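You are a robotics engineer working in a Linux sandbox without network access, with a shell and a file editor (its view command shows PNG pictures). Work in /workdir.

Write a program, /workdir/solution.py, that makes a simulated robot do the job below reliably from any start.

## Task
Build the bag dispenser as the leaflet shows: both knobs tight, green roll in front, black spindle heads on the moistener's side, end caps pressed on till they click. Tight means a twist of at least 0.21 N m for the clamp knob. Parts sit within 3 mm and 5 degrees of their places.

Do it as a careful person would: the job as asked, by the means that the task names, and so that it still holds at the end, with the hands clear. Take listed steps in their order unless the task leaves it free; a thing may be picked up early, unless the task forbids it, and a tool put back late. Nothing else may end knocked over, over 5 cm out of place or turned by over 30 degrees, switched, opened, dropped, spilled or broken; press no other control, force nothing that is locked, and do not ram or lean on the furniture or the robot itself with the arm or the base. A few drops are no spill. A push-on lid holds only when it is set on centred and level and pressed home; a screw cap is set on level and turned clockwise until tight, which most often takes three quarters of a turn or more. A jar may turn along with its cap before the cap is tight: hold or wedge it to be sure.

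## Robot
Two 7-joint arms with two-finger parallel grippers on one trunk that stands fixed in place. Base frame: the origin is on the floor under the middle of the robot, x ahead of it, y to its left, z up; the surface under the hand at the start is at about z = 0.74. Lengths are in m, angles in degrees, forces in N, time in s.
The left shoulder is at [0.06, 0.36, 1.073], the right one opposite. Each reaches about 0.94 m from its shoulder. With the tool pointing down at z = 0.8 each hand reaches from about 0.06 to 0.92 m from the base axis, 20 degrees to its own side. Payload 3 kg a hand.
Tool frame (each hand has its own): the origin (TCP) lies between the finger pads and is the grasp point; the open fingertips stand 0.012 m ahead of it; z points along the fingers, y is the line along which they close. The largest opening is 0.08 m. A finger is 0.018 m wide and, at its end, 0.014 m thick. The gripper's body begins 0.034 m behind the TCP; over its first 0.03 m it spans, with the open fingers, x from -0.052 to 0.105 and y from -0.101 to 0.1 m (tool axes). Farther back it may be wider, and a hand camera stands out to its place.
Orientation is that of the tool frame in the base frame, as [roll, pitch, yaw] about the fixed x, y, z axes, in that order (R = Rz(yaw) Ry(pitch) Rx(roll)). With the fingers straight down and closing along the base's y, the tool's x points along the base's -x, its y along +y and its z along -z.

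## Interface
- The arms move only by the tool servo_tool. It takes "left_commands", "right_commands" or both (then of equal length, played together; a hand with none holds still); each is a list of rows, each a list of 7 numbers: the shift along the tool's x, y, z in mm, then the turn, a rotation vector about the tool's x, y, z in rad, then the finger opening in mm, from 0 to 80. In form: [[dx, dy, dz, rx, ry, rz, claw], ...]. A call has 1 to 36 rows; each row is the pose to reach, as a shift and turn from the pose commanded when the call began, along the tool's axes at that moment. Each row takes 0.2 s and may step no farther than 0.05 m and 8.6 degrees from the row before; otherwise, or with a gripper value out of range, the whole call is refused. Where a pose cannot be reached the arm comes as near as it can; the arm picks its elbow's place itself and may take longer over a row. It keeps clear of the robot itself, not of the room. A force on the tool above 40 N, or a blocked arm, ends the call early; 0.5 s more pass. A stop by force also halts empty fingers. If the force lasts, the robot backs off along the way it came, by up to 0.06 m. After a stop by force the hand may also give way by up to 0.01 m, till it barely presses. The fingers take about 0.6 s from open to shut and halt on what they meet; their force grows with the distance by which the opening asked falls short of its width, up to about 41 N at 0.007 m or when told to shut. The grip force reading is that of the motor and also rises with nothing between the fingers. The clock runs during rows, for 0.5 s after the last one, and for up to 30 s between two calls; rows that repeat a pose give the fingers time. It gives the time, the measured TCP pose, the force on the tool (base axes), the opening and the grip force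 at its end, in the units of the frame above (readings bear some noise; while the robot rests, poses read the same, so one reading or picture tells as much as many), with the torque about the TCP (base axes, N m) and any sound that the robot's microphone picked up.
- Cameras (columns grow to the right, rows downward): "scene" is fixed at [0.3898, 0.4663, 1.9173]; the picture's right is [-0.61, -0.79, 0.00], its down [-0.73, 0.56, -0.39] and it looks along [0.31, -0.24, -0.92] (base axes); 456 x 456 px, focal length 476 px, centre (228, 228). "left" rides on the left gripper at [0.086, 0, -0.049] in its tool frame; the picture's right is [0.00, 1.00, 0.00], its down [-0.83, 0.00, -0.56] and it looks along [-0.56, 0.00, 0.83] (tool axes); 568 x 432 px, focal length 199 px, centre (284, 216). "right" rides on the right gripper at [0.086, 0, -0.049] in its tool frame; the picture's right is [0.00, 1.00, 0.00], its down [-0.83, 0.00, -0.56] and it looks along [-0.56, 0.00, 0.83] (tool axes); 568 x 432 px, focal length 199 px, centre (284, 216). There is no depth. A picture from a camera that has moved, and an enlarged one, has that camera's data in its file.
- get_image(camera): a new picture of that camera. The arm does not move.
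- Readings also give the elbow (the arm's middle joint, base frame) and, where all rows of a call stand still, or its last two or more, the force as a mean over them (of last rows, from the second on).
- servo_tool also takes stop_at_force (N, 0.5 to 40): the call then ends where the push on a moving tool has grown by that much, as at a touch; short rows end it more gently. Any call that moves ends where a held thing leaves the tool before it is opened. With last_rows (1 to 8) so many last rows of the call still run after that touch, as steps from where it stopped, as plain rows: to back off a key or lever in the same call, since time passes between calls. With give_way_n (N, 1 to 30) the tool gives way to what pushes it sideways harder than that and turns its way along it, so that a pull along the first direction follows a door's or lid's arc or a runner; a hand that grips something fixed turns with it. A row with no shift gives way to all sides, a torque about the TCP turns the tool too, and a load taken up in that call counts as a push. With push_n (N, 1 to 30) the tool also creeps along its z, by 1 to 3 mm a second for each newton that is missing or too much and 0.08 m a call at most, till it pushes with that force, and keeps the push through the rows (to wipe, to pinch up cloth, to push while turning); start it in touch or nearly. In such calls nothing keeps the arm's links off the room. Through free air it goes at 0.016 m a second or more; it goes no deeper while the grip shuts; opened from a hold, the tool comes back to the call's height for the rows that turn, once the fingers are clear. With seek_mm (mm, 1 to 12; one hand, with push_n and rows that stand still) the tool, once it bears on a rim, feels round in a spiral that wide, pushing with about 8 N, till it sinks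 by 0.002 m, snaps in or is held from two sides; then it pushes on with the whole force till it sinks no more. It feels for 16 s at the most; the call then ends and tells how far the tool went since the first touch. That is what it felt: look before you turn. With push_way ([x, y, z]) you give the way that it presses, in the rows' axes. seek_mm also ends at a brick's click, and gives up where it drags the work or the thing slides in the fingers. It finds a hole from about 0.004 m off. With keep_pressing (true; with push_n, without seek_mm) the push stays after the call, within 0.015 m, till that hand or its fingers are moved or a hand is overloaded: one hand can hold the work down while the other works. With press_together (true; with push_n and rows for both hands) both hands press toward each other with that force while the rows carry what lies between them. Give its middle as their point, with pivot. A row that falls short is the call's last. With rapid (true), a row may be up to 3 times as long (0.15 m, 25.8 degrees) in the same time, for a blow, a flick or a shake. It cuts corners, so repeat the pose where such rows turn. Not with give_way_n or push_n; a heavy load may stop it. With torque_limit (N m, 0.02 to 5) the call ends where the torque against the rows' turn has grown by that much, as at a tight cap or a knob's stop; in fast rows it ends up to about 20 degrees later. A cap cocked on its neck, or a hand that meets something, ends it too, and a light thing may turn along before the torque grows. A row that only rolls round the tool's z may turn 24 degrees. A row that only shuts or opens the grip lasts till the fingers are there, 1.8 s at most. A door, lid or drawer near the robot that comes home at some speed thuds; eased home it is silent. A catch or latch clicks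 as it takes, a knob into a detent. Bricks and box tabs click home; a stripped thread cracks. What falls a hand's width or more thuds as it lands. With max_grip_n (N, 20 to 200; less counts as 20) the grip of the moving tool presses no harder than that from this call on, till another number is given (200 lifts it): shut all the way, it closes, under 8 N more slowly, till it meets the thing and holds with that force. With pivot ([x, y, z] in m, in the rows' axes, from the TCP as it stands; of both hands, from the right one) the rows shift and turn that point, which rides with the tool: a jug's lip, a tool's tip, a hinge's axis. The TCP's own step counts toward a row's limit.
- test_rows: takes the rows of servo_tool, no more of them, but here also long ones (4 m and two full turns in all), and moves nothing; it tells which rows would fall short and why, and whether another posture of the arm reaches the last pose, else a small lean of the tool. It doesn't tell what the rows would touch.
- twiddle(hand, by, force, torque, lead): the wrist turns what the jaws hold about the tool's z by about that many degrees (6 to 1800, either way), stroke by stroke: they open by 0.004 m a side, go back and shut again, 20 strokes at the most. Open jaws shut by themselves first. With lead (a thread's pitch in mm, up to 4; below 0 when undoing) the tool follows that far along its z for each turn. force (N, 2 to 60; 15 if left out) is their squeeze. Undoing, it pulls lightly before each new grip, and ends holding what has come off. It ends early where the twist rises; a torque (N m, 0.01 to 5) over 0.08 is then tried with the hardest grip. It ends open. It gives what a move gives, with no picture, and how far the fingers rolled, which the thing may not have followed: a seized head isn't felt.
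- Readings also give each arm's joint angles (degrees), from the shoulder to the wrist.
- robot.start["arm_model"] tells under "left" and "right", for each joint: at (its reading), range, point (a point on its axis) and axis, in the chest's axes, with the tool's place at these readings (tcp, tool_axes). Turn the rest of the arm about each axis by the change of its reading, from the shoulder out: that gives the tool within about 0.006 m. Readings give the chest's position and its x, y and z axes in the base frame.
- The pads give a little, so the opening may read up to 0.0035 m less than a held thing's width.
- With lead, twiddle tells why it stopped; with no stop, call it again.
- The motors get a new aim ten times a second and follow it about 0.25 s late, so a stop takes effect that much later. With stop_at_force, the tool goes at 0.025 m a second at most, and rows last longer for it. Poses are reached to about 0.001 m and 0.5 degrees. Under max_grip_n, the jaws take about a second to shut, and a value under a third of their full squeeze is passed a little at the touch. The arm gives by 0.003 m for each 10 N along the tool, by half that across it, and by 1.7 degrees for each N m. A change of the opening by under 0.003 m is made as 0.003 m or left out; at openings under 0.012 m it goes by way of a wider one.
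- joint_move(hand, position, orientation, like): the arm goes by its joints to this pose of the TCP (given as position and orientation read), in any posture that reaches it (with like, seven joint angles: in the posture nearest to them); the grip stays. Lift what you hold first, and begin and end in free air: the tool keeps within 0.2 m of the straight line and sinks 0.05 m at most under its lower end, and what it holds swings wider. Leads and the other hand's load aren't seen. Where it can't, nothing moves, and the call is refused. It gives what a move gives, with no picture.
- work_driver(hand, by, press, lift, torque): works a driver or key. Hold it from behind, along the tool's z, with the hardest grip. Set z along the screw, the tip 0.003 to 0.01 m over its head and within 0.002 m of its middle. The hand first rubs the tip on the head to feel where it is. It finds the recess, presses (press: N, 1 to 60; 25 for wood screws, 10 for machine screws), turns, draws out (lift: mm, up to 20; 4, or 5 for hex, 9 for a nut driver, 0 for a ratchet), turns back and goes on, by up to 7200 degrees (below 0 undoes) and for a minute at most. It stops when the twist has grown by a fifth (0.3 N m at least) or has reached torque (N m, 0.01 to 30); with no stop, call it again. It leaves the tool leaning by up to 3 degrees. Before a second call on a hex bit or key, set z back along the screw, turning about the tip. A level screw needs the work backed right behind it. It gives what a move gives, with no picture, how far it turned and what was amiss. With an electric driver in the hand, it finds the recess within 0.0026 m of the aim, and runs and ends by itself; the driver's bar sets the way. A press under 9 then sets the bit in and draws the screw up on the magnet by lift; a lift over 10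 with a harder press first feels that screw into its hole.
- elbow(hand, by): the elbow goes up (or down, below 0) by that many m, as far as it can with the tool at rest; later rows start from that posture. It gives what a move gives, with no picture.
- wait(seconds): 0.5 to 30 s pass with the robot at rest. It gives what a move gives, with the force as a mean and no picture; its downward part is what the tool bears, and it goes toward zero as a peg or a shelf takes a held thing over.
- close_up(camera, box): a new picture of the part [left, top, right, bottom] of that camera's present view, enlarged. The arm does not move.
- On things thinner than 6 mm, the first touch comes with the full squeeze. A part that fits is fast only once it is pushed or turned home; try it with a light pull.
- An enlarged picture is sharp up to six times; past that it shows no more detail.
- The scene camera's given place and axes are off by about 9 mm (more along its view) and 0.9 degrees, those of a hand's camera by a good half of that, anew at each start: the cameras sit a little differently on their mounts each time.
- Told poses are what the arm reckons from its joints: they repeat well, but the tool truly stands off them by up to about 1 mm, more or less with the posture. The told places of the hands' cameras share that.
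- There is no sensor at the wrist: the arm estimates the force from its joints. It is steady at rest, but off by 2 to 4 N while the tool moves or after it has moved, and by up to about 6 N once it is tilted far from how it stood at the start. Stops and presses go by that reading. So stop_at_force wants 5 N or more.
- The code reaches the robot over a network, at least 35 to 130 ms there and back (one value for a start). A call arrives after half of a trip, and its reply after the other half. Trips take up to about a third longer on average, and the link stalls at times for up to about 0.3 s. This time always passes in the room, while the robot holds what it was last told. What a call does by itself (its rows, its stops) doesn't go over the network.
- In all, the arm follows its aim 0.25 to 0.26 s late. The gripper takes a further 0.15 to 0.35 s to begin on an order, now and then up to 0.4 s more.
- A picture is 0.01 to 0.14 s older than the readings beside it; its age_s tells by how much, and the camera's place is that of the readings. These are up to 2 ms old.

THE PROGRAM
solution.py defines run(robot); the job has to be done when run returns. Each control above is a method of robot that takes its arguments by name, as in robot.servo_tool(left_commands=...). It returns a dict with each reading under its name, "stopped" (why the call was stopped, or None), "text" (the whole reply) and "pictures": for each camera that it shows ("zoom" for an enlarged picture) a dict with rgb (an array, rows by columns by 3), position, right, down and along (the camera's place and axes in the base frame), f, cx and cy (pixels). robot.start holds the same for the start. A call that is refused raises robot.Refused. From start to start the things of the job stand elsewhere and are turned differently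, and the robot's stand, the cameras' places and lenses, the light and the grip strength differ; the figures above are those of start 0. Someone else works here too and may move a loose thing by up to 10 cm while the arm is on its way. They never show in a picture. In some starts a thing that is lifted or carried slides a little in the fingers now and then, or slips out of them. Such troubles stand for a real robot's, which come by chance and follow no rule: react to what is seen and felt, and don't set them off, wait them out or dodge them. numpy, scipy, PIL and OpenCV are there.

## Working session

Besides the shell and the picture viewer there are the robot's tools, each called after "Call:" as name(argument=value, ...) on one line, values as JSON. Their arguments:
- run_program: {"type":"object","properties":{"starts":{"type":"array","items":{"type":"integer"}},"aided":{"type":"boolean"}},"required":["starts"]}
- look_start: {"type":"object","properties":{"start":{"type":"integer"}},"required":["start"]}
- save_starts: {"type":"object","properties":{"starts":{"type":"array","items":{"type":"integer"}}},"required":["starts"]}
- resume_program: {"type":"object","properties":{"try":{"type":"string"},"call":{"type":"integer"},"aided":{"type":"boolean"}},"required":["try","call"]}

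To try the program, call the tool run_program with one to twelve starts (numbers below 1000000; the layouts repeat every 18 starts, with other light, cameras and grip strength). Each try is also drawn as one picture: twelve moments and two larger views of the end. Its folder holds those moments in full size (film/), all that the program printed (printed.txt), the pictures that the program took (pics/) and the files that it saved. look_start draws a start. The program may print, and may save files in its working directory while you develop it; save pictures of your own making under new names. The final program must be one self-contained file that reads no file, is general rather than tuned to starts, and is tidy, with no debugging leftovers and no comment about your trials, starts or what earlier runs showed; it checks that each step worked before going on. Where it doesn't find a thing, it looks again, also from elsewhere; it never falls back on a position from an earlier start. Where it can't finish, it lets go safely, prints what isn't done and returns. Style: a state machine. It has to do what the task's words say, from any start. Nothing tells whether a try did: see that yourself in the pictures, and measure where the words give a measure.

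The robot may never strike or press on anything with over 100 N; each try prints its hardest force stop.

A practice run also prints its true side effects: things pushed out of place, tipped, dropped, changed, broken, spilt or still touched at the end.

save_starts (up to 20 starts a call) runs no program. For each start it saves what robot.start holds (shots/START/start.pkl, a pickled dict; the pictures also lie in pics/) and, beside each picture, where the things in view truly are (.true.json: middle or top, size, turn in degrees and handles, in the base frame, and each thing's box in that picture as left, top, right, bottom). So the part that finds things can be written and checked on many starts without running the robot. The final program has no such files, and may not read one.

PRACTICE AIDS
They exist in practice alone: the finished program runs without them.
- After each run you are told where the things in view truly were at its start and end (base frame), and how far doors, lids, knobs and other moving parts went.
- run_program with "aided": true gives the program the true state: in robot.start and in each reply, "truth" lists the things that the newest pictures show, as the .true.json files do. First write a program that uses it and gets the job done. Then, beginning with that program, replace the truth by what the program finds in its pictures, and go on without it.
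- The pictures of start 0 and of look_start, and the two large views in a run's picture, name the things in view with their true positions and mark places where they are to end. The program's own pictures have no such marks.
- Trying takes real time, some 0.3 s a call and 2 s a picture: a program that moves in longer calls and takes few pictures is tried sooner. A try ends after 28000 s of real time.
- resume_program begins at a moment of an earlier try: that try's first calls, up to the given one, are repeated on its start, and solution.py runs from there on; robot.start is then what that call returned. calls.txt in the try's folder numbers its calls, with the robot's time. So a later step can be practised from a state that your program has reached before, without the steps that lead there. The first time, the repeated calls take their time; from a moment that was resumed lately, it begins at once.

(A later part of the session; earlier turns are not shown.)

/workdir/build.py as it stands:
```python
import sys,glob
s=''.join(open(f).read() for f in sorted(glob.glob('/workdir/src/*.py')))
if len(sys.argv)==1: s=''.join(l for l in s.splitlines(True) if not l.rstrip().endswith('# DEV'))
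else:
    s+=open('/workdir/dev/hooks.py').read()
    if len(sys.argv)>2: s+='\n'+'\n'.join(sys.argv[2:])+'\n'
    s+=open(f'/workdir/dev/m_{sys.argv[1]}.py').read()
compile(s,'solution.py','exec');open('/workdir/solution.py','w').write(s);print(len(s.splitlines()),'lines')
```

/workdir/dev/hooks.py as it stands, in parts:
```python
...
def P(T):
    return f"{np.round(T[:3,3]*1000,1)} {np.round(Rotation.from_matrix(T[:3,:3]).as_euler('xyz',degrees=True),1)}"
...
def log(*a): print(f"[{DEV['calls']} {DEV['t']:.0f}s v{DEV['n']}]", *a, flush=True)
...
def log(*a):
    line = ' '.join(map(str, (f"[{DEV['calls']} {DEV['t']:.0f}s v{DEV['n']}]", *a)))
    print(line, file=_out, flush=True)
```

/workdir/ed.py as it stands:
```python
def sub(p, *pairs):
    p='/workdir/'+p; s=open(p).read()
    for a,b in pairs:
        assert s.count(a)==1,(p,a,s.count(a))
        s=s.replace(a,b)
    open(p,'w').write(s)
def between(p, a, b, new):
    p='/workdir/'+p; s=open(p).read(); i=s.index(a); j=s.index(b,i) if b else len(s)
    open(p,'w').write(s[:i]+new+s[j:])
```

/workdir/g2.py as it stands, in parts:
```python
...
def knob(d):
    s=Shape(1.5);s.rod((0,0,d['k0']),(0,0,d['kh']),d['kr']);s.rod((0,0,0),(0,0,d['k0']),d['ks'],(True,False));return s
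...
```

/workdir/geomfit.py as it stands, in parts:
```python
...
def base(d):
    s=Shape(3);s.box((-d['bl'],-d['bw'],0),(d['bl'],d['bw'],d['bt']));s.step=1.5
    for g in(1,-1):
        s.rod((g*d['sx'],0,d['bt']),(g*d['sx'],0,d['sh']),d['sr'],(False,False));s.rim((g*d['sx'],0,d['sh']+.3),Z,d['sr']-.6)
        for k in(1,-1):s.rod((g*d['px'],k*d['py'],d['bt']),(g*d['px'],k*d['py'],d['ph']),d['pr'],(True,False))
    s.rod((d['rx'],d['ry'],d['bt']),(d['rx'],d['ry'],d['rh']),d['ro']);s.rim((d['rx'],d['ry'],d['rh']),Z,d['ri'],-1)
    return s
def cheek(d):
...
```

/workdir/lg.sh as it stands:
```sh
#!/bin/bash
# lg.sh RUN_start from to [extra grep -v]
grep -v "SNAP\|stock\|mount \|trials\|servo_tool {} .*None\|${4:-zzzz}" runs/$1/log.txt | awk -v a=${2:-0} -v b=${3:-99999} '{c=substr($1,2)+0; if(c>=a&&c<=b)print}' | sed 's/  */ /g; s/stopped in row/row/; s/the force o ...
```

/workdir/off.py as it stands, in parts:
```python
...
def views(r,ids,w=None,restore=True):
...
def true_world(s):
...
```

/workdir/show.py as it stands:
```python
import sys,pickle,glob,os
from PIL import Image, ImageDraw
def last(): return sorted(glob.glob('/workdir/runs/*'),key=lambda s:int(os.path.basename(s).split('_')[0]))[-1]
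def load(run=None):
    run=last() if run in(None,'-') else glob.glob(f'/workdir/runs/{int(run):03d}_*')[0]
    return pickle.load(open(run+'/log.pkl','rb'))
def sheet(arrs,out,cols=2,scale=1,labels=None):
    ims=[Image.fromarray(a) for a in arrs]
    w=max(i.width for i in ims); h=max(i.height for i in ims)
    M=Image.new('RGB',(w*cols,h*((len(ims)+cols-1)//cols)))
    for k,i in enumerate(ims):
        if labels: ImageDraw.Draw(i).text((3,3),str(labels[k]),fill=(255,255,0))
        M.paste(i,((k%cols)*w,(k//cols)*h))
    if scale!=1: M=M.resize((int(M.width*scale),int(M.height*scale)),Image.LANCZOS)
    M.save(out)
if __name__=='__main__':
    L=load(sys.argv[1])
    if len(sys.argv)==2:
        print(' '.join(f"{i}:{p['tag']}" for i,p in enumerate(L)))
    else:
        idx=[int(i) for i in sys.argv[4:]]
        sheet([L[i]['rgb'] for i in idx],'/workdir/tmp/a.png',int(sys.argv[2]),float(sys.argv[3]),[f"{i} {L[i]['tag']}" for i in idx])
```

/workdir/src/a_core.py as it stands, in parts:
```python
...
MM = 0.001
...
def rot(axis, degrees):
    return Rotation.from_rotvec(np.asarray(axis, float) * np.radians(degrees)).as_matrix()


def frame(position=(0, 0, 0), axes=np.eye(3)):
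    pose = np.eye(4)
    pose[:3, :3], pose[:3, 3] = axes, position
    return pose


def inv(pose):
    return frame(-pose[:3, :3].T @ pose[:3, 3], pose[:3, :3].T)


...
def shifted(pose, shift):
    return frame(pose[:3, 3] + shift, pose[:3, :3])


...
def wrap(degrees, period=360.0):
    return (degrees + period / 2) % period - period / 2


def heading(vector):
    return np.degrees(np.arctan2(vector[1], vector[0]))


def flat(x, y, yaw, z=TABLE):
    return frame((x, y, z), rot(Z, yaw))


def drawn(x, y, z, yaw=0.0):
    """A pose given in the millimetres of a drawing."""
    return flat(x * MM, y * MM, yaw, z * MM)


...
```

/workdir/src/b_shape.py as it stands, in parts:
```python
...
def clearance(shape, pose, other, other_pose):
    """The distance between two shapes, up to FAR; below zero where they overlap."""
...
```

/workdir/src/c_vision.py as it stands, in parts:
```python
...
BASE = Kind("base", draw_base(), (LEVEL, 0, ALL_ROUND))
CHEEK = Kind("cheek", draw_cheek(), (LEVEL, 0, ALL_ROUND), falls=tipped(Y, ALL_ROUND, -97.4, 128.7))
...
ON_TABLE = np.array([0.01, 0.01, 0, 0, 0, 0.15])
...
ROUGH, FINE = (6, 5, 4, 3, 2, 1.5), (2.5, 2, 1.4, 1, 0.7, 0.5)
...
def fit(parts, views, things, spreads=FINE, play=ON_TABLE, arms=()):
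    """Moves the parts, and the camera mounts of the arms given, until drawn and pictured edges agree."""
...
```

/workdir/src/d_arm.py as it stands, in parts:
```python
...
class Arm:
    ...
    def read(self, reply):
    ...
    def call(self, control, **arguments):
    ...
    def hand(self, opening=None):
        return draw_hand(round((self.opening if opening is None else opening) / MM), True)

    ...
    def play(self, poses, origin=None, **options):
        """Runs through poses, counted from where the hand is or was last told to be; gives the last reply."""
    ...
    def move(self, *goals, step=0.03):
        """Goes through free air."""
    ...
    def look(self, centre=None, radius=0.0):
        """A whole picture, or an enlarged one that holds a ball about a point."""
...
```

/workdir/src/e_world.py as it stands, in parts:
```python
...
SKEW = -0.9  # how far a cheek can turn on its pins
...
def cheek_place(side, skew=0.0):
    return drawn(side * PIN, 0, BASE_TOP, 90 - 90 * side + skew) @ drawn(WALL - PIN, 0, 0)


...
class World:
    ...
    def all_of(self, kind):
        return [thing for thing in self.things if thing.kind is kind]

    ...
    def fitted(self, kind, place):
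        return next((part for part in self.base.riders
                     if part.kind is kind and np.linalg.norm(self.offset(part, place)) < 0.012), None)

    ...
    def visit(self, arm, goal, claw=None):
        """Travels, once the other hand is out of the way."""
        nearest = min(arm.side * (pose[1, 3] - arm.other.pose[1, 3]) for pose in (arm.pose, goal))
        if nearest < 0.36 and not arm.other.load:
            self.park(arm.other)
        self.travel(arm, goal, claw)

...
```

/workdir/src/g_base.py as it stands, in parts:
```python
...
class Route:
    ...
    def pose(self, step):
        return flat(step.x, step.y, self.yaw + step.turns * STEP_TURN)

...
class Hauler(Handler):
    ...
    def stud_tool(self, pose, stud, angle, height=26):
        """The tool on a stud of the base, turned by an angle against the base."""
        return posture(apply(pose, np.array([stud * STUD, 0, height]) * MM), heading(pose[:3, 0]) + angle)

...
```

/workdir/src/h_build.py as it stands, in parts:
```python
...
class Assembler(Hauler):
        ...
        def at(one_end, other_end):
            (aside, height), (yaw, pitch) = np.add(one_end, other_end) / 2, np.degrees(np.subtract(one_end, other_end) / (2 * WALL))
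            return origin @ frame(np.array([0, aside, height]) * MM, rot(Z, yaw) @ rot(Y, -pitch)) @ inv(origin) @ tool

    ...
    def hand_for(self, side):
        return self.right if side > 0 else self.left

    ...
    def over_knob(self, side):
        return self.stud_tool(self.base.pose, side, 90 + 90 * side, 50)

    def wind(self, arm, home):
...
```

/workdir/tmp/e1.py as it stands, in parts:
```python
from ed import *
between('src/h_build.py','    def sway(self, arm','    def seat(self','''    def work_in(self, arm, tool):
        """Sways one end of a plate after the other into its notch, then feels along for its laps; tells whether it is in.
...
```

```bash
cd /workdir && grep -a -m2 "40 N\|above 40" runs/070_start170/log.txt | cut -c1-330; cat > sk.py <<'EOF'
# cheek skew against the base in logged view pairs: sk.py RUN ids
from off import *
def skew(r,ids):
    w,vs=views(r,ids);b=w.all_of(BASE)[0];out=[]
    cs=[c for c in w.all_of(CHEEK) if np.linalg.norm((inv(b.pose)@c.pose)[:2,3])<.08]
    fit([b]+cs,vs,w.things,ROUGH[2:]+FINE[2:]+FINE[3:],np.array([0.002,0.002,0.001,0.004,0.004,0.03]))
    for c in cs:
        rel=inv(b.pose)@c.pose;out.append((int(np.sign(rel[0,3])),round(wrap(heading(rel[:3,0]),180),2),round(c.support,2)))
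    return vs[0].arm.name,round(b.support,2),out
if __name__=='__main__':
    for i in map(int,sys.argv[2:]):print(i,skew(sys.argv[1],[i-2,i-1]))
EOF
python3 sk.py 70.170 58 66 68 70 72 80 88 92 98 100 102 104 106 108 110 112 114 116 118 122 136 205 239
```

```text
[836 1791s v226]     left servo_tool {'stop_at_force': 25} [782.9 426.1 761.8] [-179.6   19.9 -165.9] F [ 1.3 -1.3 -1.7] M [0.34 0.17 0.08] w 79.9 0.1 | stopped in row 11 (left hand): the force on the tool passed its limit at 40 N (the readings are from after the stop); the commanded pose is now the measured one {'stops so far':
[842 1802s v228]     left servo_tool {'stop_at_force': 25} [865.  446.7 764.4] [ 179.7   26.1 -166.2] F [-0.2 -0.2 -2.9] M [ 0.05 -0.19  0.13] w 79.9 0.0 | None {'stops so far': '1, the hardest at 40 N'}
58 ('left', np.float64(0.6), [(1, np.float64(-0.52), np.float64(0.64)), (-1, np.float64(-0.65), np.float64(0.83))])
66 ('right', np.float64(0.51), [(1, np.float64(-0.32), np.float64(0.69)), (-1, np.float64(-0.01), np.float64(0.5))])
68 ('right', np.float64(0.6), [(1, np.float64(-0.14), np.float64(0.78)), (-1, np.float64(-0.53), np.float64(0.65))])
70 ('right', np.float64(0.41), [(1, np.float64(-1.45), np.float64(0.58)), (-1, np.float64(-0.38), np.float64(0.2))])
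72 ('right', np.float64(0.53), [(1, np.float64(-0.82), np.float64(0.62)), (-1, np.float64(0.66), np.float64(0.0))])
80 ('right', np.float64(0.55), [(1, np.float64(-0.77), np.float64(0.63)), (-1, np.float64(0.36), np.float64(0.0))])
88 ('right', np.float64(0.52), [(1, np.float64(-0.76), np.float64(0.6)), (-1, np.float64(0.17), np.float64(0.0))])
92 ('left', np.float64(0.5), [(1, np.float64(-1.71), np.float64(0.28)), (-1, np.float64(-0.97), np.float64(0.68))])
98 ('left', np.float64(0.51), [(1, np.float64(-1.67), np.float64(0.55)), (-1, np.float64(-0.81), np.float64(0.9))])
100 ('left', np.float64(0.6), [(1, np.float64(-1.37), np.float64(0.44)), (-1, np.float64(-0.83), np.float64(0.85))])
102 ('left', np.float64(0.33), [(1, np.float64(-0.61), np.float64(0.24)), (-1, np.float64(-0.77), np.float64(0.76))])
104 ('left', np.float64(0.19), [(1, np.float64(-0.95), np.float64(0.0)), (-1, np.float64(0.93), np.float64(0.63))])
106 ('left', np.float64(0.27), [(1, np.float64(-1.09), np.float64(0.0)), (-1, np.float64(-0.0), np.float64(0.63))])
108 ('left', np.float64(0.28), [(1, np.float64(-0.84), np.float64(0.0)), (-1, np.float64(-0.05), np.float64(0.62))])
110 ('left', np.float64(0.27), [(1, np.float64(-0.96), np.float64(0.0)), (-1, np.float64(-0.1), np.float64(0.61))])
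112 ('left', np.float64(0.29), [(1, np.float64(-0.74), np.float64(0.0)), (-1, np.float64(-0.08), np.float64(0.67))])
114 ('left', np.float64(0.29), [(1, np.float64(-0.75), np.float64(0.0)), (-1, np.float64(-0.04), np.float64(0.63))])
116 ('left', np.float64(0.27), [(1, np.float64(-0.79), np.float64(0.0)), (-1, np.float64(-0.15), np.float64(0.63))])
118 ('left', np.float64(0.27), [(1, np.float64(-0.75), np.float64(0.0)), (-1, np.float64(-0.02), np.float64(0.65))])
122 ('left', np.float64(0.68), [(1, np.float64(-0.24), np.float64(0.55)), (-1, np.float64(0.51), np.float64(0.86))])
136 ('left', np.float64(0.28), [(1, np.float64(-1.65), np.float64(0.36)), (-1, np.float64(0.81), np.float64(0.74))])
205 ('left', np.float64(0.24), [(1, np.float64(-1.04), np.float64(0.6)), (-1, np.float64(0.5), np.float64(0.57))])
239 ('right', np.float64(0.5), [(1, np.float64(-1.48), np.float64(0.51)), (-1, np.float64(0.11), np.float64(0.51))])
```

```bash
cd /workdir && grep -n "def hand" -B1 -A22 src/d_arm.py | head -60; grep -n "HAND\b\|def hand_shape\|BODY" src/*.py | head; cat > kc.py <<'EOF'
from off import *
w=true_world(0);w.base.pose=flat(.66,.05,-90);side=-1;arm=w.left
ch=w.base.pose@cheek_place(side,SKEW);home=w.over_knob(side)
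print('tool z',P(home))
for t in (-19,-17,-16,-15,-14,-13,-12,-10,10,13,14,15,16,17,19):
    print(t,[round(clearance(arm.hand(o),home@drawn(0,0,0,t),CHEEK.shape,ch)/MM,1) for o in (.028,.037)],round(heading((home@drawn(0,0,0,t))[:3,0]),1))
EOF
python3 kc.py; python3 off.py 70.170 3 .75 101 103 105
```

```text
82-
83:    def hand(self, opening=None):
84-        return draw_hand(round((self.opening if opening is None else opening) / MM), True)
85-
86-    def middle_turn(self, pose):
87-        return heading(pose[:3, 3] - self.shoulder) - 45 * self.side
88-
89-    def turn_of(self, pose):
90-        """The tool's turn about the vertical, counted so that it does not jump within the wrist's range."""
91-        upright = Rotation.from_rotvec(-np.radians(lean_of(pose))).as_matrix() @ pose[:3, :3]
92-        return self.middle_turn(pose) + wrap(heading(-upright[:, 0]) - self.middle_turn(pose))
93-
94-    def strain(self, pose):
95-        """How near a pose is to the limits of the arm; it is in reach below 1."""
96-        fingers = pose[:3, 2]
97-        flange = pose[:3, 3] - WRIST_BACK * fingers - self.shoulder
98-        wrist = flange - WRIST_ASIDE * unit(flange - (flange @ fingers) * fingers)
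99-        turn = abs(self.turn_of(pose) - self.middle_turn(pose)) + max(0.0, np.linalg.norm(lean_of(pose)) - 30)
100-        return max(1 + (np.linalg.norm(wrist) - STRETCH) / 0.04, 1 + (turn - HALF_TURN) / 30, 0)
101-
102-    def drawn_in(self, pose):
103-        """A pose, moved toward the shoulder if it is a little too far out."""
104-        inward = unit((self.shoulder - pose[:3, 3]) * (1, 1, 0))
105-        return min((shifted(pose, way * inward) for way in np.arange(0, 0.05, 0.01)), key=lambda pose: max(self.strain(pose), 1))
src/c_vision.py:181:IN_HAND = np.array([0.003, 0.002, 0.003, 0.015, 0.1, 0.015])
src/c_vision.py:236:    plays = np.concatenate([IN_HAND if part.holder else play for part in parts] + [MOUNT_PLAY] * len(arms))
tool z [660. 165. 790.] [-180.    0.   90.]
-19 [np.float64(1.9), np.float64(1.9)] 109.0
-17 [np.float64(2.0), np.float64(2.0)] 107.0
-16 [np.float64(2.0), np.float64(2.0)] 106.0
-15 [np.float64(2.0), np.float64(2.0)] 105.0
-14 [np.float64(2.0), np.float64(2.0)] 104.0
-13 [np.float64(2.0), np.float64(2.0)] 103.0
-12 [np.float64(2.0), np.float64(2.0)] 102.0
-10 [np.float64(2.0), np.float64(2.0)] 100.0
10 [np.float64(2.0), np.float64(2.0)] 80.0
13 [np.float64(2.0), np.float64(2.0)] 77.0
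14 [np.float64(2.0), np.float64(2.0)] 76.0
15 [np.float64(2.0), np.float64(2.0)] 75.0
16 [np.float64(2.0), np.float64(2.0)] 74.0
17 [np.float64(2.0), np.float64(2.0)] 73.0
19 [np.float64(2.0), np.float64(2.0)] 71.0
```

View /workdir/tmp/a.png

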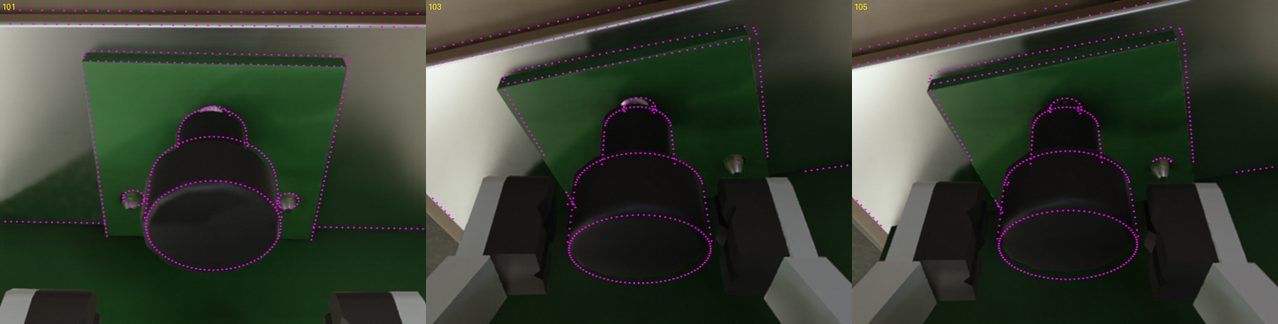

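```bash
cd /workdir && grep -n "def draw_hand" -B3 -A26 src/*.py | cut -d- -f2- | cut -c1-170; grep -n "^WALL\|^BASE_TOP\|WALL_TOP\b.*=\|STUD.*=" src/b_shape.py src/a_core.py; sed -n '/^def draw_cheek/,/^def /p' src/b_shape.py
```

```text
306-
307-
308-@functools.cache
src/b_shape.py:309:def draw_hand(opening, with_camera):
310-    """The gripper in the tool's frame, at a finger opening in whole millimetres."""
311-    shape = Shape()
312-    for side in (1, -1):
313-        for inner, outer, width, back, front in ((0, 15, 9, -8, 12), (4, 19, 10, -15, -8), (6, 27, 10.5, -40, -15)):
314-            shape.fill((-width, side * (opening / 2 + inner), back), (width, side * (opening / 2 + outer), front))
315-    shape.fill((-17, -101, -50), (17, 101, -34))
316-    shape.fill((-23, -101, -110), (23, 101, -50))
317-    if with_camera:
318-        shape.fill((-52, -15, -82), (-23, 15, -45))
319-        shape.fill((23, -10, -105), (80, 10, -72))
320-        shape.fill((74, -22, -85), (106, 22, -46))
321-        shape.rod((0, 0, -110), (0, 0, -230), 48)
322-    return shape
src/b_shape.py:177:BASE_TOP, FOOT_TOP, WALL_TOP = 8.0, 5.0, 85.0
src/b_shape.py:178:STUD, PIN, WALL, RING = 115.0, 83.0, 62.5, (116.0, -61.5)
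src/b_shape.py:190:        shape.rod((side * STUD, 0, BASE_TOP), (side * STUD, 0, 28), 4, rims=(None, 0.4))
def draw_cheek():
    shape = Shape(2)
    inner, outer = NOTCH - 3.1, NOTCH + 3.1
    half = [(83, 0), (83, WALL_TOP), (outer, WALL_TOP), (outer, NOTCH_FLOOR), (inner, NOTCH_FLOOR), (inner, WALL_TOP)]
    shape.outline(half + [(-y, z) for y, z in half[::-1]], 0, -2.5, 2.5)
    shape.fill((-2.5, -83, 0), (2.5, 83, NOTCH_FLOOR), "green")
    shape.fill((-2.5, -inner, 0), (2.5, inner, WALL_TOP), "green")
    shape.box((-13.5, -34, 0), (70.5, 34, FOOT_TOP), "green")
    for side in (1, -1):
        shape.fill((-2.5, side * outer, 0), (2.5, side * 83, WALL_TOP), "green")
        shape.rim((PIN - WALL, side * 24, FOOT_TOP), Z, 3.4, -1)
        for y in (HOLE[0], -HOLE[0]):
            shape.rim((side * 2.5, y, HOLE[1]), side * X, 6.7, -1)
    shape.rim((STUD - WALL, 0, FOOT_TOP), Z, 4.45, -1)
    return shape


def draw_knob():
```

```bash
cd /workdir && W=200 ./lg.sh 070_start170 370 392; cat > sk2.py <<'EOF'
from sk import *
import re
runs=[d for d in sorted(glob.glob('runs/*')) if int(d[5:8])>=int(sys.argv[1])]
for d in runs[int(sys.argv[2])::2]:
    L=open(d+'/log.txt',errors='ignore').read().splitlines();r=d[5:8]+'.'+d.split('start')[1]
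    seqs=[];
    for l in L:
        v=re.match(r'\[\d+ \d+s v(\d+)\]',l)
        if ' turned ' in l:seqs.append([])
        elif ' wound ' in l:seqs[-1].append(int(v.group(1)))
    out=[]
    for s in seqs:
        if not s:continue
        row=[]
        for i in (s[0]-2,s[0],s[-1]):
            n,b,cs=skew(r,[i-2,i-1]);row+=[float(c[1]) for c in cs if c[0]==(1 if n=='right' else -1)]
        out.append((n[0],row))
    print(r,out,flush=True)
EOF
(timeout 500 python3 sk2.py 61 0 > tmp/s0.txt 2>&1 & timeout 500 python3 sk2.py 61 1 > tmp/s1.txt 2>&1; wait); cat tmp/s0.txt tmp/s1.txt | sort | tr -d "'(),"
```

```text
[370 840s v102] sight base 0.78 [0.56 -0.66 0.2 ] [0.07 -0.14 -0.08] knob 0.75 [0.58 -0.61 0.41] [0. 0.02 0. ]
[381 887s v104] sight base 0.46 [-1.3 0.96 0.35] [-0.16 0.24 0.9 ] knob 0.74 [0.1 -0.67 -1.19] [-0.09 0.06 0. ]
[381 887s v104] wound [7.28 5.18] [0.01 0.04 0.02]
[392 934s v106] sight base 0.48 [0.24 0.23 -0.05] [0.03 0.29 0.4 ] knob 0.72 [0.14 -0.32 -1.67] [-0.11 0.04 0. ]
[392 934s v106] wound [7.28 5.18 3.81] [0.01 0.04 0.02 0.01 0.05 -0.03]
061.126 [r [-1.49 -0.68 -0.67] l [-0.97 -0.68 -1.05]]
061.127 [r [-1.43 -0.68 -0.6] l [-1.26 -0.78 -0.77]]
061.128 [r [-1.39 -0.67 -0.62] l [-0.85 -0.78 -0.25]]
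061.129 [r [-1.36 -0.73 -0.73] l [-1.25 -0.9 -0.72]]
061.130 [r [-0.68 -0.68 -0.61] l [-1.48 -0.86 -0.73]]
061.131 [r [-1.74 -1.72 -0.73] l [-0.42 -0.23 -0.33]]
062.132 [r [-1.29 -1.47 -0.6] l [-1.21 -1.25 -0.68]]
062.133 []
062.134 [r [-1.37 -0.79 -0.77] l [-1.35 -1.12 -0.56]]
062.135 [r [-1.54 -0.63 -0.54] l [-1.21 -0.66 -0.55]]
063.136 [r [-1.41 -0.73 -0.71] l [-1.35 -0.79 -0.75]]
063.137 [r [-0.56 -0.75 -0.67] l [-1.53 -0.72 -0.83]]
063.138 [r [-1.43 -0.78 -0.67] l [-1.25 -0.88 -0.85]]
063.139 [r [-1.51 -0.76 -0.63] l [-1.09 -0.71 -0.6]]
063.140 [r [-1.43 -0.7 -0.68] l [-1.6 -0.78 -0.62]]
063.141 [r [-0.91 -0.71 -0.61] l [-1.16 -1.4 -0.69]]
064.129 [r [-1.24 -1.76 -1.75] l [-0.83 -0.88 -0.81]]
064.132 [r [-1.45 -0.79 -0.62] l [-1.35 -0.75 -0.72]]
064.137 [r [-0.62 -0.74 -0.59] l [-1.52 -0.84 -0.65]]
065.142 [r [-0.84 -0.76 -0.74] l [-1.19 -1.05 -0.96]]
065.143 [r [-1.49 -0.82 -0.66] l [-1.26 -0.9 -0.71]]
065.144 [r [-1.46 -0.72 -0.71] l [-1.06 -0.88 -0.76]]
065.145 [r [-0.6 -0.76 -0.66] l [-1.27 -0.66 -0.69]]
065.146 [r [-1.47 -0.54 -0.52] l [-1.41 -0.78 -1.27]]
065.147 [r [-1.31 -0.74 -0.73] l [-1.32 -0.71 -0.77]]
066.148 [r [-1.51 -1.63 -0.74] l [-1.2 -0.8 -0.61]]
066.149 [r [-1.47 -0.74 -0.64] l [-1.27 -0.79 -0.83]]
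066.150 [r [-1.45 -0.73 -0.62] l [-1.16 -1.18 -0.96] l [-1.33 -0.57 -0.87] l [-1.21 -1.04 -0.4]]
066.151 [r [-1.47 -0.78 -0.73] l [-1.26 -0.82 -0.79]]
066.152 [r [-1.47 -0.77 -0.73] l [-1.32 -0.73 -0.79]]
066.153 [r [-1.45 -0.71 -0.58] l [-1.21 -0.76 -0.19]]
067.150 [r [-1.27 -0.79 -0.73] l [-1.23 -0.84 -0.7]]
067.153 [r [-1.45 -0.66 -0.64] l [-1.34 -0.82 -0.82]]
067.154 [r [-1.32 -0.72 -0.61] l [-1.09 -0.75 -0.71]]
067.155 [r [-0.68 -1.66 -0.74] l [-1.17 -0.9 -0.79]]
067.156 [r [-1.4 -0.71 -0.62] l [-1.13 -0.92 -0.77]]
067.157 [r [-1.33 -0.65 -0.65] l [-1.1 -0.83 -0.69]]
068.158 [r [-0.79 -0.71 -0.71] l [-0.38 -0.77 -0.89]]
068.159 [r [-0.59 -0.74 -0.62] l [-1.37 -0.68 -0.66]]
068.160 [r [-1.43 -0.74 -0.67] l [-1.35 -0.9 -0.87]]
068.161 [r [-0.49 -0.86 -0.68] l [-0.81 -0.67 -0.59]]
068.162 [r [-1.34 -0.81 -0.7] l [-0.77 -0.67 -0.57]]
068.163 [r [-1.49 -0.88 -0.77] l [-1.11 -0.87 -1.12]]
069.164 [r [-1.51 -0.78 -0.67] l [-1.61 -0.62 -0.63]]
069.165 [r [-1.43 -0.78 -0.7] l [-1.22 -0.86 -0.8]]
069.166 [r [-1.45 -0.79 -0.7] l [-1.09 -0.8 -1.14]]
069.167 [r [-1.49 -0.66 -0.37] l [-0.97 -0.79 -0.84]]
069.168 [r [-0.91 -0.81 -0.74] l [-0.97 -0.73 -0.51]]
069.169 [r [-0.81 -0.67 -0.61] l [-1.28 -0.78 -1.44]]
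070.170 [r [-1.45 -0.82 -0.76] l [-0.77 0.93 -0.02]]
070.171 [r [-1.42 -0.75 -0.61] l [-1.27 -0.85 -0.66]]
070.172 [r [-1.41 -0.62 -0.48] l [-1.24 -0.69 -0.77]]
```

```bash
cd /workdir && tail -5 dev/m_tq.py; cat > dev/m_sw.py <<'EOF'
# where does the hand's body meet the cheek's wall when it swings over a knob?
class Done(BaseException): pass
def tighten(self, knob, side):
    arm = self.hand_for(side); cheek = self.fitted(CHEEK, cheek_place(side))
    def yaw():
        self.visit(arm, shifted(self.over_knob(side), 0.05 * Z), 60)
        views = [arm.look()]
        self.base.riders.remove(cheek); fit([self.base, cheek], views, self.things, ROUGH + FINE[2:], ON_TABLE); self.base.riders.append(cheek)
        return np.array([heading(cheek.pose[:3, 0]), heading(self.base.pose[:3, 0]), cheek.support])
    before = yaw()
    for turn, fast, dz in ((-15, 1, 0), (-17, 0, 0), (-20, 0, 0), (-24, 0, 0), (24, 0, 0), (-15, 1, -2), (15, 1, -2), (-15, 1, -4), (15, 1, -4)):
        home = shifted(self.over_knob(side), dz * MM * Z); at = lambda t: home @ drawn(0, 0, 0, t)
        arm.claw = 42; arm.move(home, step=0.01); f0 = arm.force
        if fast: arm.call("servo_tool", **{arm.name + "_commands": [[0, 0, 0, 0, 0, math.radians(t), 42] for t in (-turn, -turn, 0, turn, turn)]})
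        else: arm.play([at(t) for t in np.linspace(0, turn, 12)])
        got = heading((inv(home) @ arm.pose)[:3, 0]); f = arm.force - f0
        arm.move(home); after = yaw()
        log('SWING', side, turn, dz, round(got, 1), f, 'cheek, base turned', after[:2] - before[:2], 'rel', round(wrap(after[0] - after[1], 180), 2), round(after[2], 2)); before = after
    if side < 0: raise Done()
Assembler.tighten = tighten
_run = run
def run(robot):
    try: _run(robot)
    except Done: pass
EOF
python3 build.py sw
```

```text
    if side < 0: raise Done()
Assembler.tighten = tighten
def run(robot):
    try: Job(robot).run()
    except Done: pass
2527 lines
```

Call:
run_program(starts=[170,169])

```text
start 170: the program ran to its end; ended at 1032 s after 377 calls; force stops 0; side effects: none; picture: runs/071_start170/film.png
truly, at the start (base frame, m): dispenser base middle [0.781, 0.031, 0.754], turned 161.0 degrees; dispenser cheek middle [0.842, -0.168, 0.782], turned -93.0 degrees; dispenser cheek middle [0.957, 0.261, 0.782], turned 62.0 degrees; green produce roll middle [0.622, 0.36, 0.765], turned 153.0 degrees; roll spindle middle [0.65, -0.358, 0.766], turned -174.0 degrees; red produce roll middle [0.742, 0.249, 0.765], turned 180.0 degrees; roll spindle middle [0.71, -0.354, 0.766], turned -174.0 degrees; tongue bar middle [0.897, 0.455, 0.771], turned -76.0 degrees; notice plate middle [0.951, 0.469, 0.785], turned -76.0 degrees; finger moistener middle [0.807, -0.332, 0.756], turned 44.0 degrees; clamp knob middle [0.609, -0.183, 0.755], turned -84.0 degrees; clamp knob middle [0.684, -0.194, 0.755], turned -71.0 degrees; end cap middle [0.717, 0.53, 0.751], turned 157.0 degrees; end cap middle [0.82, 0.492, 0.751], turned 149.0 degrees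; spindle rest middle [0.679, -0.344, 0.754], turned -86.0 degrees
truly, at the end (base frame, m): dispenser base middle [0.65, 0.027, 0.754], turned -91.0 degrees; dispenser cheek middle [0.648, -0.064, 0.79], turned -91.0 degrees; dispenser cheek middle [0.814, 0.22, 0.799], turned 64.0 degrees; green produce roll middle [0.622, 0.36, 0.765], turned 153.0 degrees; roll spindle middle [0.65, -0.358, 0.766], turned -174.0 degrees; red produce roll middle [0.712, 0.251, 0.766], turned 176.0 degrees; roll spindle middle [0.71, -0.354, 0.766], turned -174.0 degrees; tongue bar middle [0.897, 0.455, 0.771], turned -76.0 degrees; notice plate middle [0.951, 0.469, 0.785], turned -76.0 degrees; finger moistener middle [0.807, -0.332, 0.756], turned 44.0 degrees; clamp knob middle [0.609, -0.183, 0.755], turned -84.0 degrees; clamp knob middle [0.684, -0.194, 0.755], turned -71.0 degrees; end cap middle [0.82, 0.492, 0.751], turned 149.0 degrees; bread bag roll middle [0.674, -0.687, 0.762], turned 0.0 degrees; spindle rest middle [0.679, -0.344, 0.754], turned -86.0 degrees; snack bag roll middle [0.674, -0.762, 0.762], turned 0.0 degrees
While trying to set the cheeks on the base: the cheek has slipped in the fingers.
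While trying to find all the parts: not found: cheek.
While trying to find all the parts: not found: cheek.
While trying to find all the parts: not found: cheek.
While trying to find all the parts: not found: cheek.
While trying to find all the parts: not found: cheek.
While trying to find all the parts: not found: cheek.
While trying to find all the parts: not found: cheek.
While trying to find all the parts: not found: cheek.
Not done: set the cheeks on the base; screw both knobs tight; hang the rolls on their spindles; press the end caps on; set the notice plate and the tongue bar in their notches; put the moistener in its ring; check the finished dispenser.

start 169: the program ran to its end; ended at 418 s after 252 calls; force stops 3, the hardest at 40 N; side effects: none; picture: runs/071_start169/film.png
truly, at the start (base frame, m): dispenser base middle [0.731, 0.119, 0.754], turned -99.0 degrees; dispenser cheek middle [0.877, -0.107, 0.782], turned 89.0 degrees; dispenser cheek middle [0.967, 0.295, 0.782], turned -22.0 degrees; green produce roll middle [0.636, 0.418, 0.765], turned 166.0 degrees; roll spindle middle [0.653, -0.325, 0.766], turned -169.0 degrees; red produce roll middle [0.717, 0.428, 0.765], turned 179.0 degrees; roll spindle middle [0.712, -0.316, 0.766], turned -169.0 degrees; tongue bar middle [0.837, 0.518, 0.771], turned -118.0 degrees; notice plate middle [0.886, 0.491, 0.785], turned -118.0 degrees; finger moistener middle [0.819, -0.279, 0.756], turned 111.0 degrees; clamp knob middle [0.636, -0.134, 0.755], turned -101.0 degrees; clamp knob middle [0.723, -0.137, 0.755], turned -73.0 degrees; end cap middle [0.722, 0.574, 0.751], turned 158.0 degrees; end cap middle [0.595, 0.508, 0.751], turned 159.0 degrees; spindle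 rest middle [0.681, -0.308, 0.754], turned -82.0 degrees
truly, at the end (base frame, m): dispenser base middle [0.705, 0.122, 0.754], turned -88.0 degrees; dispenser cheek middle [0.702, 0.213, 0.79], turned 93.0 degrees; dispenser cheek middle [0.707, 0.031, 0.79], turned -88.0 degrees; green produce roll middle [0.636, 0.418, 0.765], turned 166.0 degrees; roll spindle middle [0.653, -0.325, 0.766], turned -169.0 degrees; red produce roll middle [0.717, 0.428, 0.765], turned 179.0 degrees; roll spindle middle [0.712, -0.316, 0.766], turned -169.0 degrees; tongue bar middle [0.837, 0.518, 0.771], turned -118.0 degrees; notice plate middle [0.886, 0.491, 0.785], turned -118.0 degrees; finger moistener middle [0.819, -0.279, 0.756], turned 111.0 degrees; clamp knob middle [0.701, 0.237, 0.776], turned -86.0 degrees; end cap middle [0.722, 0.574, 0.751], turned 158.0 degrees; end cap middle [0.595, 0.508, 0.751], turned 159.0 degrees; bread bag roll middle [0.674, -0.637, 0.762], turned 0.0 degrees; snack bag roll middle [0.674, -0.712, 0.762], turned 0.0 degrees; plate block middle [0.862, 0.504, 0.75], turned -118.0 degrees
```

```bash
cd /workdir; grep -a SWING runs/071_start169/log.txt | sed 's/  */ /g'; grep -a "40 N" runs/071_start169/log.txt | cut -c1-150 | head -4; n=$(grep -a TROUBLE runs/071_start170/log.txt | head -1 | sed 's/^\[\([0-9]*\).*/\1/'); W=190 ./lg.sh 071_start170 $((n-16)) $((n+75))
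```

```text
[124 223s v38] SWING 1 -15 0 -15.0 [ 0.3 -1.6 -1.8] cheek, base turned [0.01 0.02] rel -1.32 0.88
[129 232s v39] SWING 1 -17 0 -16.8 [-1.4 1.2 -0.8] cheek, base turned [ 0.02 -0.01] rel -1.29 0.89
[134 241s v40] SWING 1 -20 0 -20.2 [-0.3 0.6 -0.5] cheek, base turned [ 0.39 -0.02] rel -0.88 0.87
[139 250s v41] SWING 1 -24 0 -23.4 [-1.4 -2.7 -1.1] cheek, base turned [2.05 0.08] rel 1.08 0.86
[144 258s v42] SWING 1 24 0 23.9 [ 0.9 -1.2 -0.9] cheek, base turned [-2.46 -0.07] rel -1.31 0.89
[149 265s v43] SWING 1 -15 -2 -15.0 [-2.3 1.1 -3. ] cheek, base turned [-0.03 -0.01] rel -1.33 0.88
[154 271s v44] SWING 1 15 -2 -7.2 [ 0.5 0.8 -0.6] cheek, base turned [0.03 0.02] rel -1.32 0.89
[159 278s v45] SWING 1 -15 -4 -15.3 [ 3. -0.2 1.5] cheek, base turned [ 1.11 -0.02] rel -0.19 0.88
[164 286s v46] SWING 1 15 -4 15.2 [ 1.7 0.7 -0.9] cheek, base turned [ 0.06 -0.02] rel -0.12 0.88
[212 357s v60] SWING -1 -15 0 -15.6 [ 0.5 -1. -1.6] cheek, base turned [ 0.06 -0.1 ] rel -1.09 0.9
[217 365s v61] SWING -1 -17 0 -17.0 [ 0.4 0.1 -0.7] cheek, base turned [-0.09 0.06] rel -1.23 0.89
[222 374s v62] SWING -1 -20 0 -19.9 [ 0.1 0.2 -0.1] cheek, base turned [0.58 0.03] rel -0.68 0.89
[227 382s v63] SWING -1 -24 0 -23.6 [0.8 1. 0.2] cheek, base turned [ 1.85 -0.12] rel 1.28 0.92
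[232 391s v64] SWING -1 24 0 23.9 [1.2 2.3 1.1] cheek, base turned [-2.34 0.12] rel -1.18 0.89
[237 398s v65] SWING -1 -15 -2 -15.0 [-0.3 0.5 -1.3] cheek, base turned [ 0.83 -0.06] rel -0.29 0.92
[242 405s v66] SWING -1 15 -2 14.9 [-3.9 1.2 4.6] cheek, base turned [-0.11 -0.05] rel -0.35 0.84
[247 412s v67] SWING -1 -15 -4 -13.1 [ 0.4 -0.9 -3. ] cheek, base turned [ 0.59 -0. ] rel 0.23 0.91
[252 418s v68] SWING -1 15 -4 -7.4 [ 1.3 0.9 -2.3] cheek, base turned [0.57 0.12] rel 0.69 0.92
[151 269s v43]     right servo_tool {} [708.5   5.9 788.3] [-179.8    0.2  -81.1] F [ 0.5 -2.9  0.3] M [0.27 0.   0.13] w 41.6 0.1 | stopped in row 4 
[168 302s v47]     left servo_tool {'stop_at_force': 15} [ 635.3 -134.3  770.2] [-179.8    0.1   92.5] F [-1.1  1.5 -0.5] M [-0.29 -0.18  0.08] w 46.1
[195 334s v54]     left servo_tool {'stop_at_force': 8} [701.5 236.4 789.7] [179.1   1.7 107.5] F [-0.9  1.7  0.5] M [-0.22 -0.16 -0.07] w 28.3 36.0 |
[204 346s v58]     left servo_tool {'torque_limit': 0.3} [703.  184.1 833. ] [-179.9   -0.2  106.6] F [-1.1  2.   0.2] M [-0.12 -0.13 -0.02] w 79.9 0.
[192 381s v50] right servo_tool {'stop_at_force': 8} [649.6 -35. 822.9] [-179.8 11.9 179. ] F [-1.4 -0.6 3.7] M [0.1 -0.05 0.23] w 5.0 35.9 | None {}
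[192 381s v50] short [0.4 0.49 -0.95]
[196 385s v52] sight base 0.74 [0.59 0.41 -0.03] [0.08 0.25 0.1 ] cheek 0.63 [0.53 0.23 -1.13] [0.01 0.33 0.11]
[196 385s v52] left cheek [-0.08 -0.26 -0.3 ]
[196 385s v52] take cheek left [926.3 245.2 815. ] [169. 24.6 147.1] [631.2 89.7 823.2] [179.7 25.1 179. ]
[199 395s v53] measure left cheek 0.56 [-0.33 0.21 0. ] [0. 0. -0.02]
[200 399s v53] left servo_tool {'stop_at_force': 15} [925.8 245.6 815.3] [168.8 24.2 147.4] F [2.3 1. -1.7] M [0.14 0.01 0.14] w 33.4 0.1 | None {}
[206 406s v54] measure left cheek held 0.8 [0.08 -0.73 0.48] [0.36 -0.02 0.07]
[206 406s v54] SLIP cheek row 16 (left hand): the held thing left the tool; the commanded pose is now the measured one 0.0 [802.2 169.9 806.7] [-0.5 -5.2 75.1]
[206 406s v54] TROUBLE CHEEKS the cheek has slipped in the fingers
[206 406s v54] STATE RECOVER
[210 420s v54] left joint_move {'hand': 'left', 'position': [0.5999, 0.5182, 0.9998], 'orientation': [179.9, 0.0, -179.9], 'like': [-17, 7, 0, 120, 0, 53, -17]} [600.1 518.5 999.2] [179.7 -0
[210 420s v54] STATE SURVEY
[233 498s v65] examine red roll 0.5 [711.9 250.5 767.3] [0. -0.2 85.9]
[240 516s v68] examine end cap 0.89 [819.8 492. 751.8] [-0. 0.5 -123.8]
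[240 516s v68] TROUBLE SURVEY not found: cheek
[240 516s v68] STATE RECOVER
[243 527s v68] STATE SURVEY
[260 561s v76] TROUBLE SURVEY not found: cheek
[260 561s v76] STATE RECOVER
[261 595s v76] STATE SURVEY
[278 630s v84] TROUBLE SURVEY not found: cheek
[278 630s v84] STATE RECOVER
[279 664s v84] STATE SURVEY
```

View /workdir/runs/071_start170/film.png

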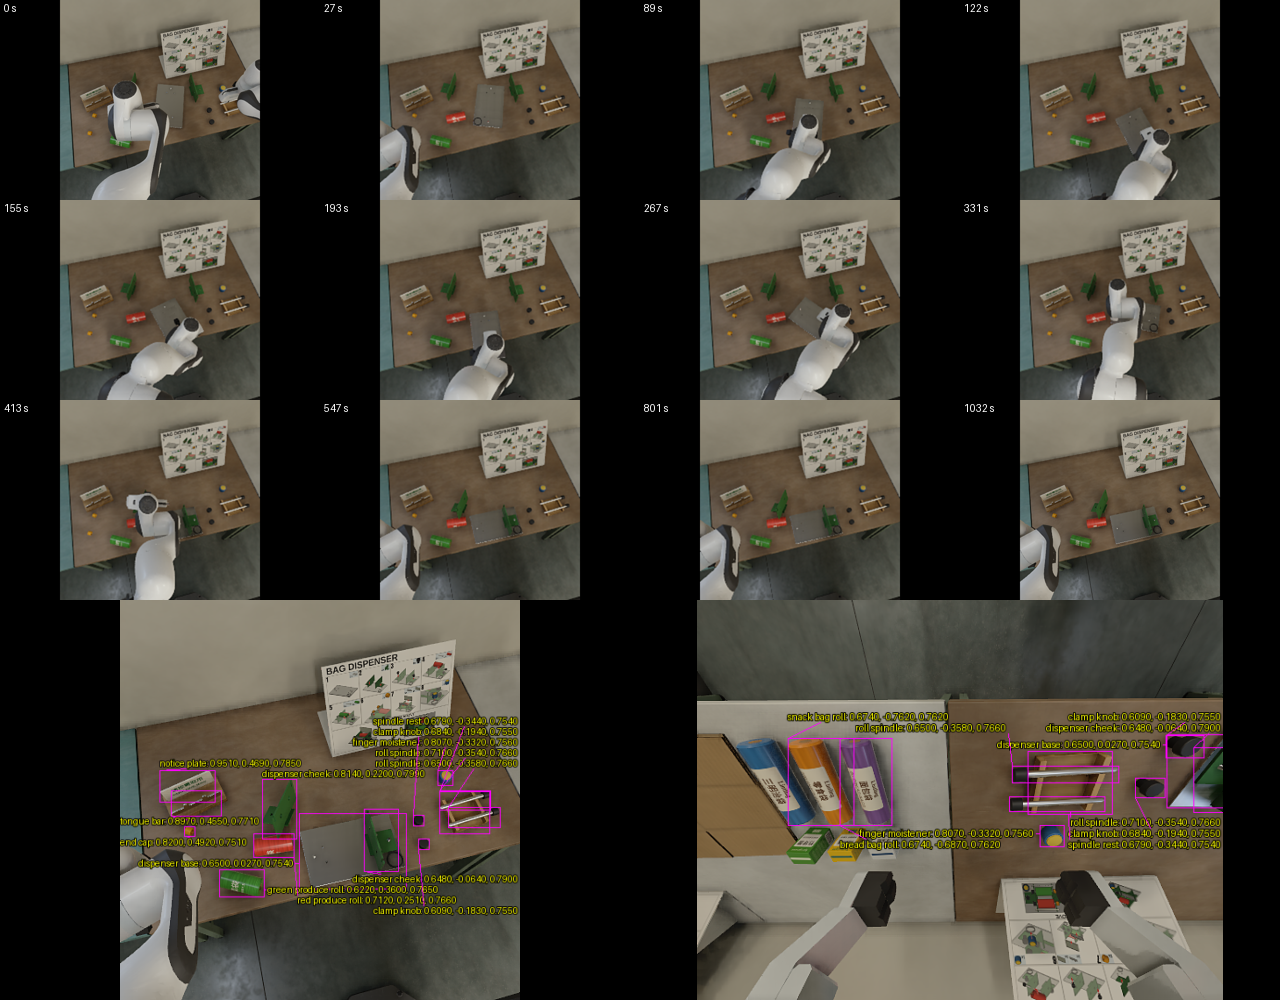

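```bash
cd /workdir && PYTHONPATH=.:$PYTHONPATH python3 - <<'EOF'
from ed import sub
sub('src/h_build.py',('''        return self.stud_tool(self.base.pose, side, 90 + 90 * side, 50)
''','''        """The tool on a knob. It leans outward a little, so that the gripper's body clears the top of the cheek."""
        return self.stud_tool(self.base.pose, side, 90 + 90 * side, 50) @ frame(axes=rot(Y, -4))
'''))
EOF
python3 kc.py | sed 's/np.float64//g' | sed -n '1p;5p;9p;13p'; python3 off.py 71.170 3 .75 raw 59 60 61 62 63 64; grep -a "stock" runs/071_start170/log.txt | sed -n '18,36p' | sed 's/  */ /g' | cut -c1-120
```

```text
tool z [660. 165. 790.] [180.   4.  90.]
-15 [(5.6), (5.6)] 105.0
-10 [(5.6), (5.6)] 100.0
15 [(5.6), (5.6)] 75.0
[240 516s v68] stock leaflet [1057.3 -205.2 875.2] [ 978.1 -207.7 742. ] [ 0. 30. 1.9] 0.38
[240 516s v68] stock base [649.7 28.1 754. ] [649.7 28.2 740. ] [ 0.1 0.3 -90.9] 0.68
[240 516s v68] stock cheek [648.2 -63. 790.1] [648.7 -34.3 747.7] [ 0.1 0.3 -90.9] 0.68
[240 516s v68] stock plate block [924. 462.4 750. ] [924. 462.4 740. ] [ 0. 0. -75.6] 0.72
[240 516s v68] stock notice plate [951.2 469.4 785.5] [951.2 469.4 748. ] [ 0. 0. -75.6] 0.54
[240 516s v68] stock tongue bar [896.9 455.4 771. ] [896.9 455.4 748. ] [ 0. 0. -75.6] 0.5
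[240 516s v68] stock green roll [622.4 359.9 765.8] [622.4 359.9 765.8] [ 0. 0. 62.8] 0.7
[240 516s v68] stock moistener [ 806.5 -330.9 755.5] [ 806.5 -331. 740. ] [0. 0. 0.5] 0.66
[240 516s v68] stock knob [ 609.4 -182.2 755.5] [ 609.4 -182.3 740. ] [0. 0. 0.] 0.6
[240 516s v68] stock knob [ 684.4 -193.4 755.5] [ 684.4 -193.5 740. ] [0. 0. 0.] 0.61
[240 516s v68] stock end cap [715.5 529.2 751.5] [715.5 529.2 751.5] [ 0. 0. 72.9] 0.36
[240 516s v68] stock spindle rest [ 679.4 -342.9 754. ] [ 679.4 -342.9 740. ] [ 0. 0. 93.5] 0.44
[240 516s v68] stock spindle [ 650. -356.6 766. ] [ 654.4 -419.2 766. ] [ 0. 0. 94.] 0.38
[240 516s v68] stock spindle [ 710. -352.5 766. ] [ 713.9 -415.1 766. ] [ 0. 0. 93.6] 0.37
[240 516s v68] stock red roll [712. 250.5 765.8] [711.9 250.5 765.8] [ 0. 0. 85.9] 0.5
[240 516s v68] stock end cap [819.8 492. 751.5] [819.8 492. 751.5] [ 0. 0. -123.8] 0.89
[260 561s v76] stock leaflet [1057.3 -205.2 875.2] [ 978.1 -207.7 742. ] [ 0. 30. 1.9] 0.38
[260 561s v76] stock base [650.1 28. 754. ] [650.1 28. 740. ] [ 0.1 0.3 -91. ] 0.64
[260 561s v76] stock cheek [648.5 -63.2 790.1] [649. -34.5 747.7] [ 0.1 0.3 -91. ] 0.64
```

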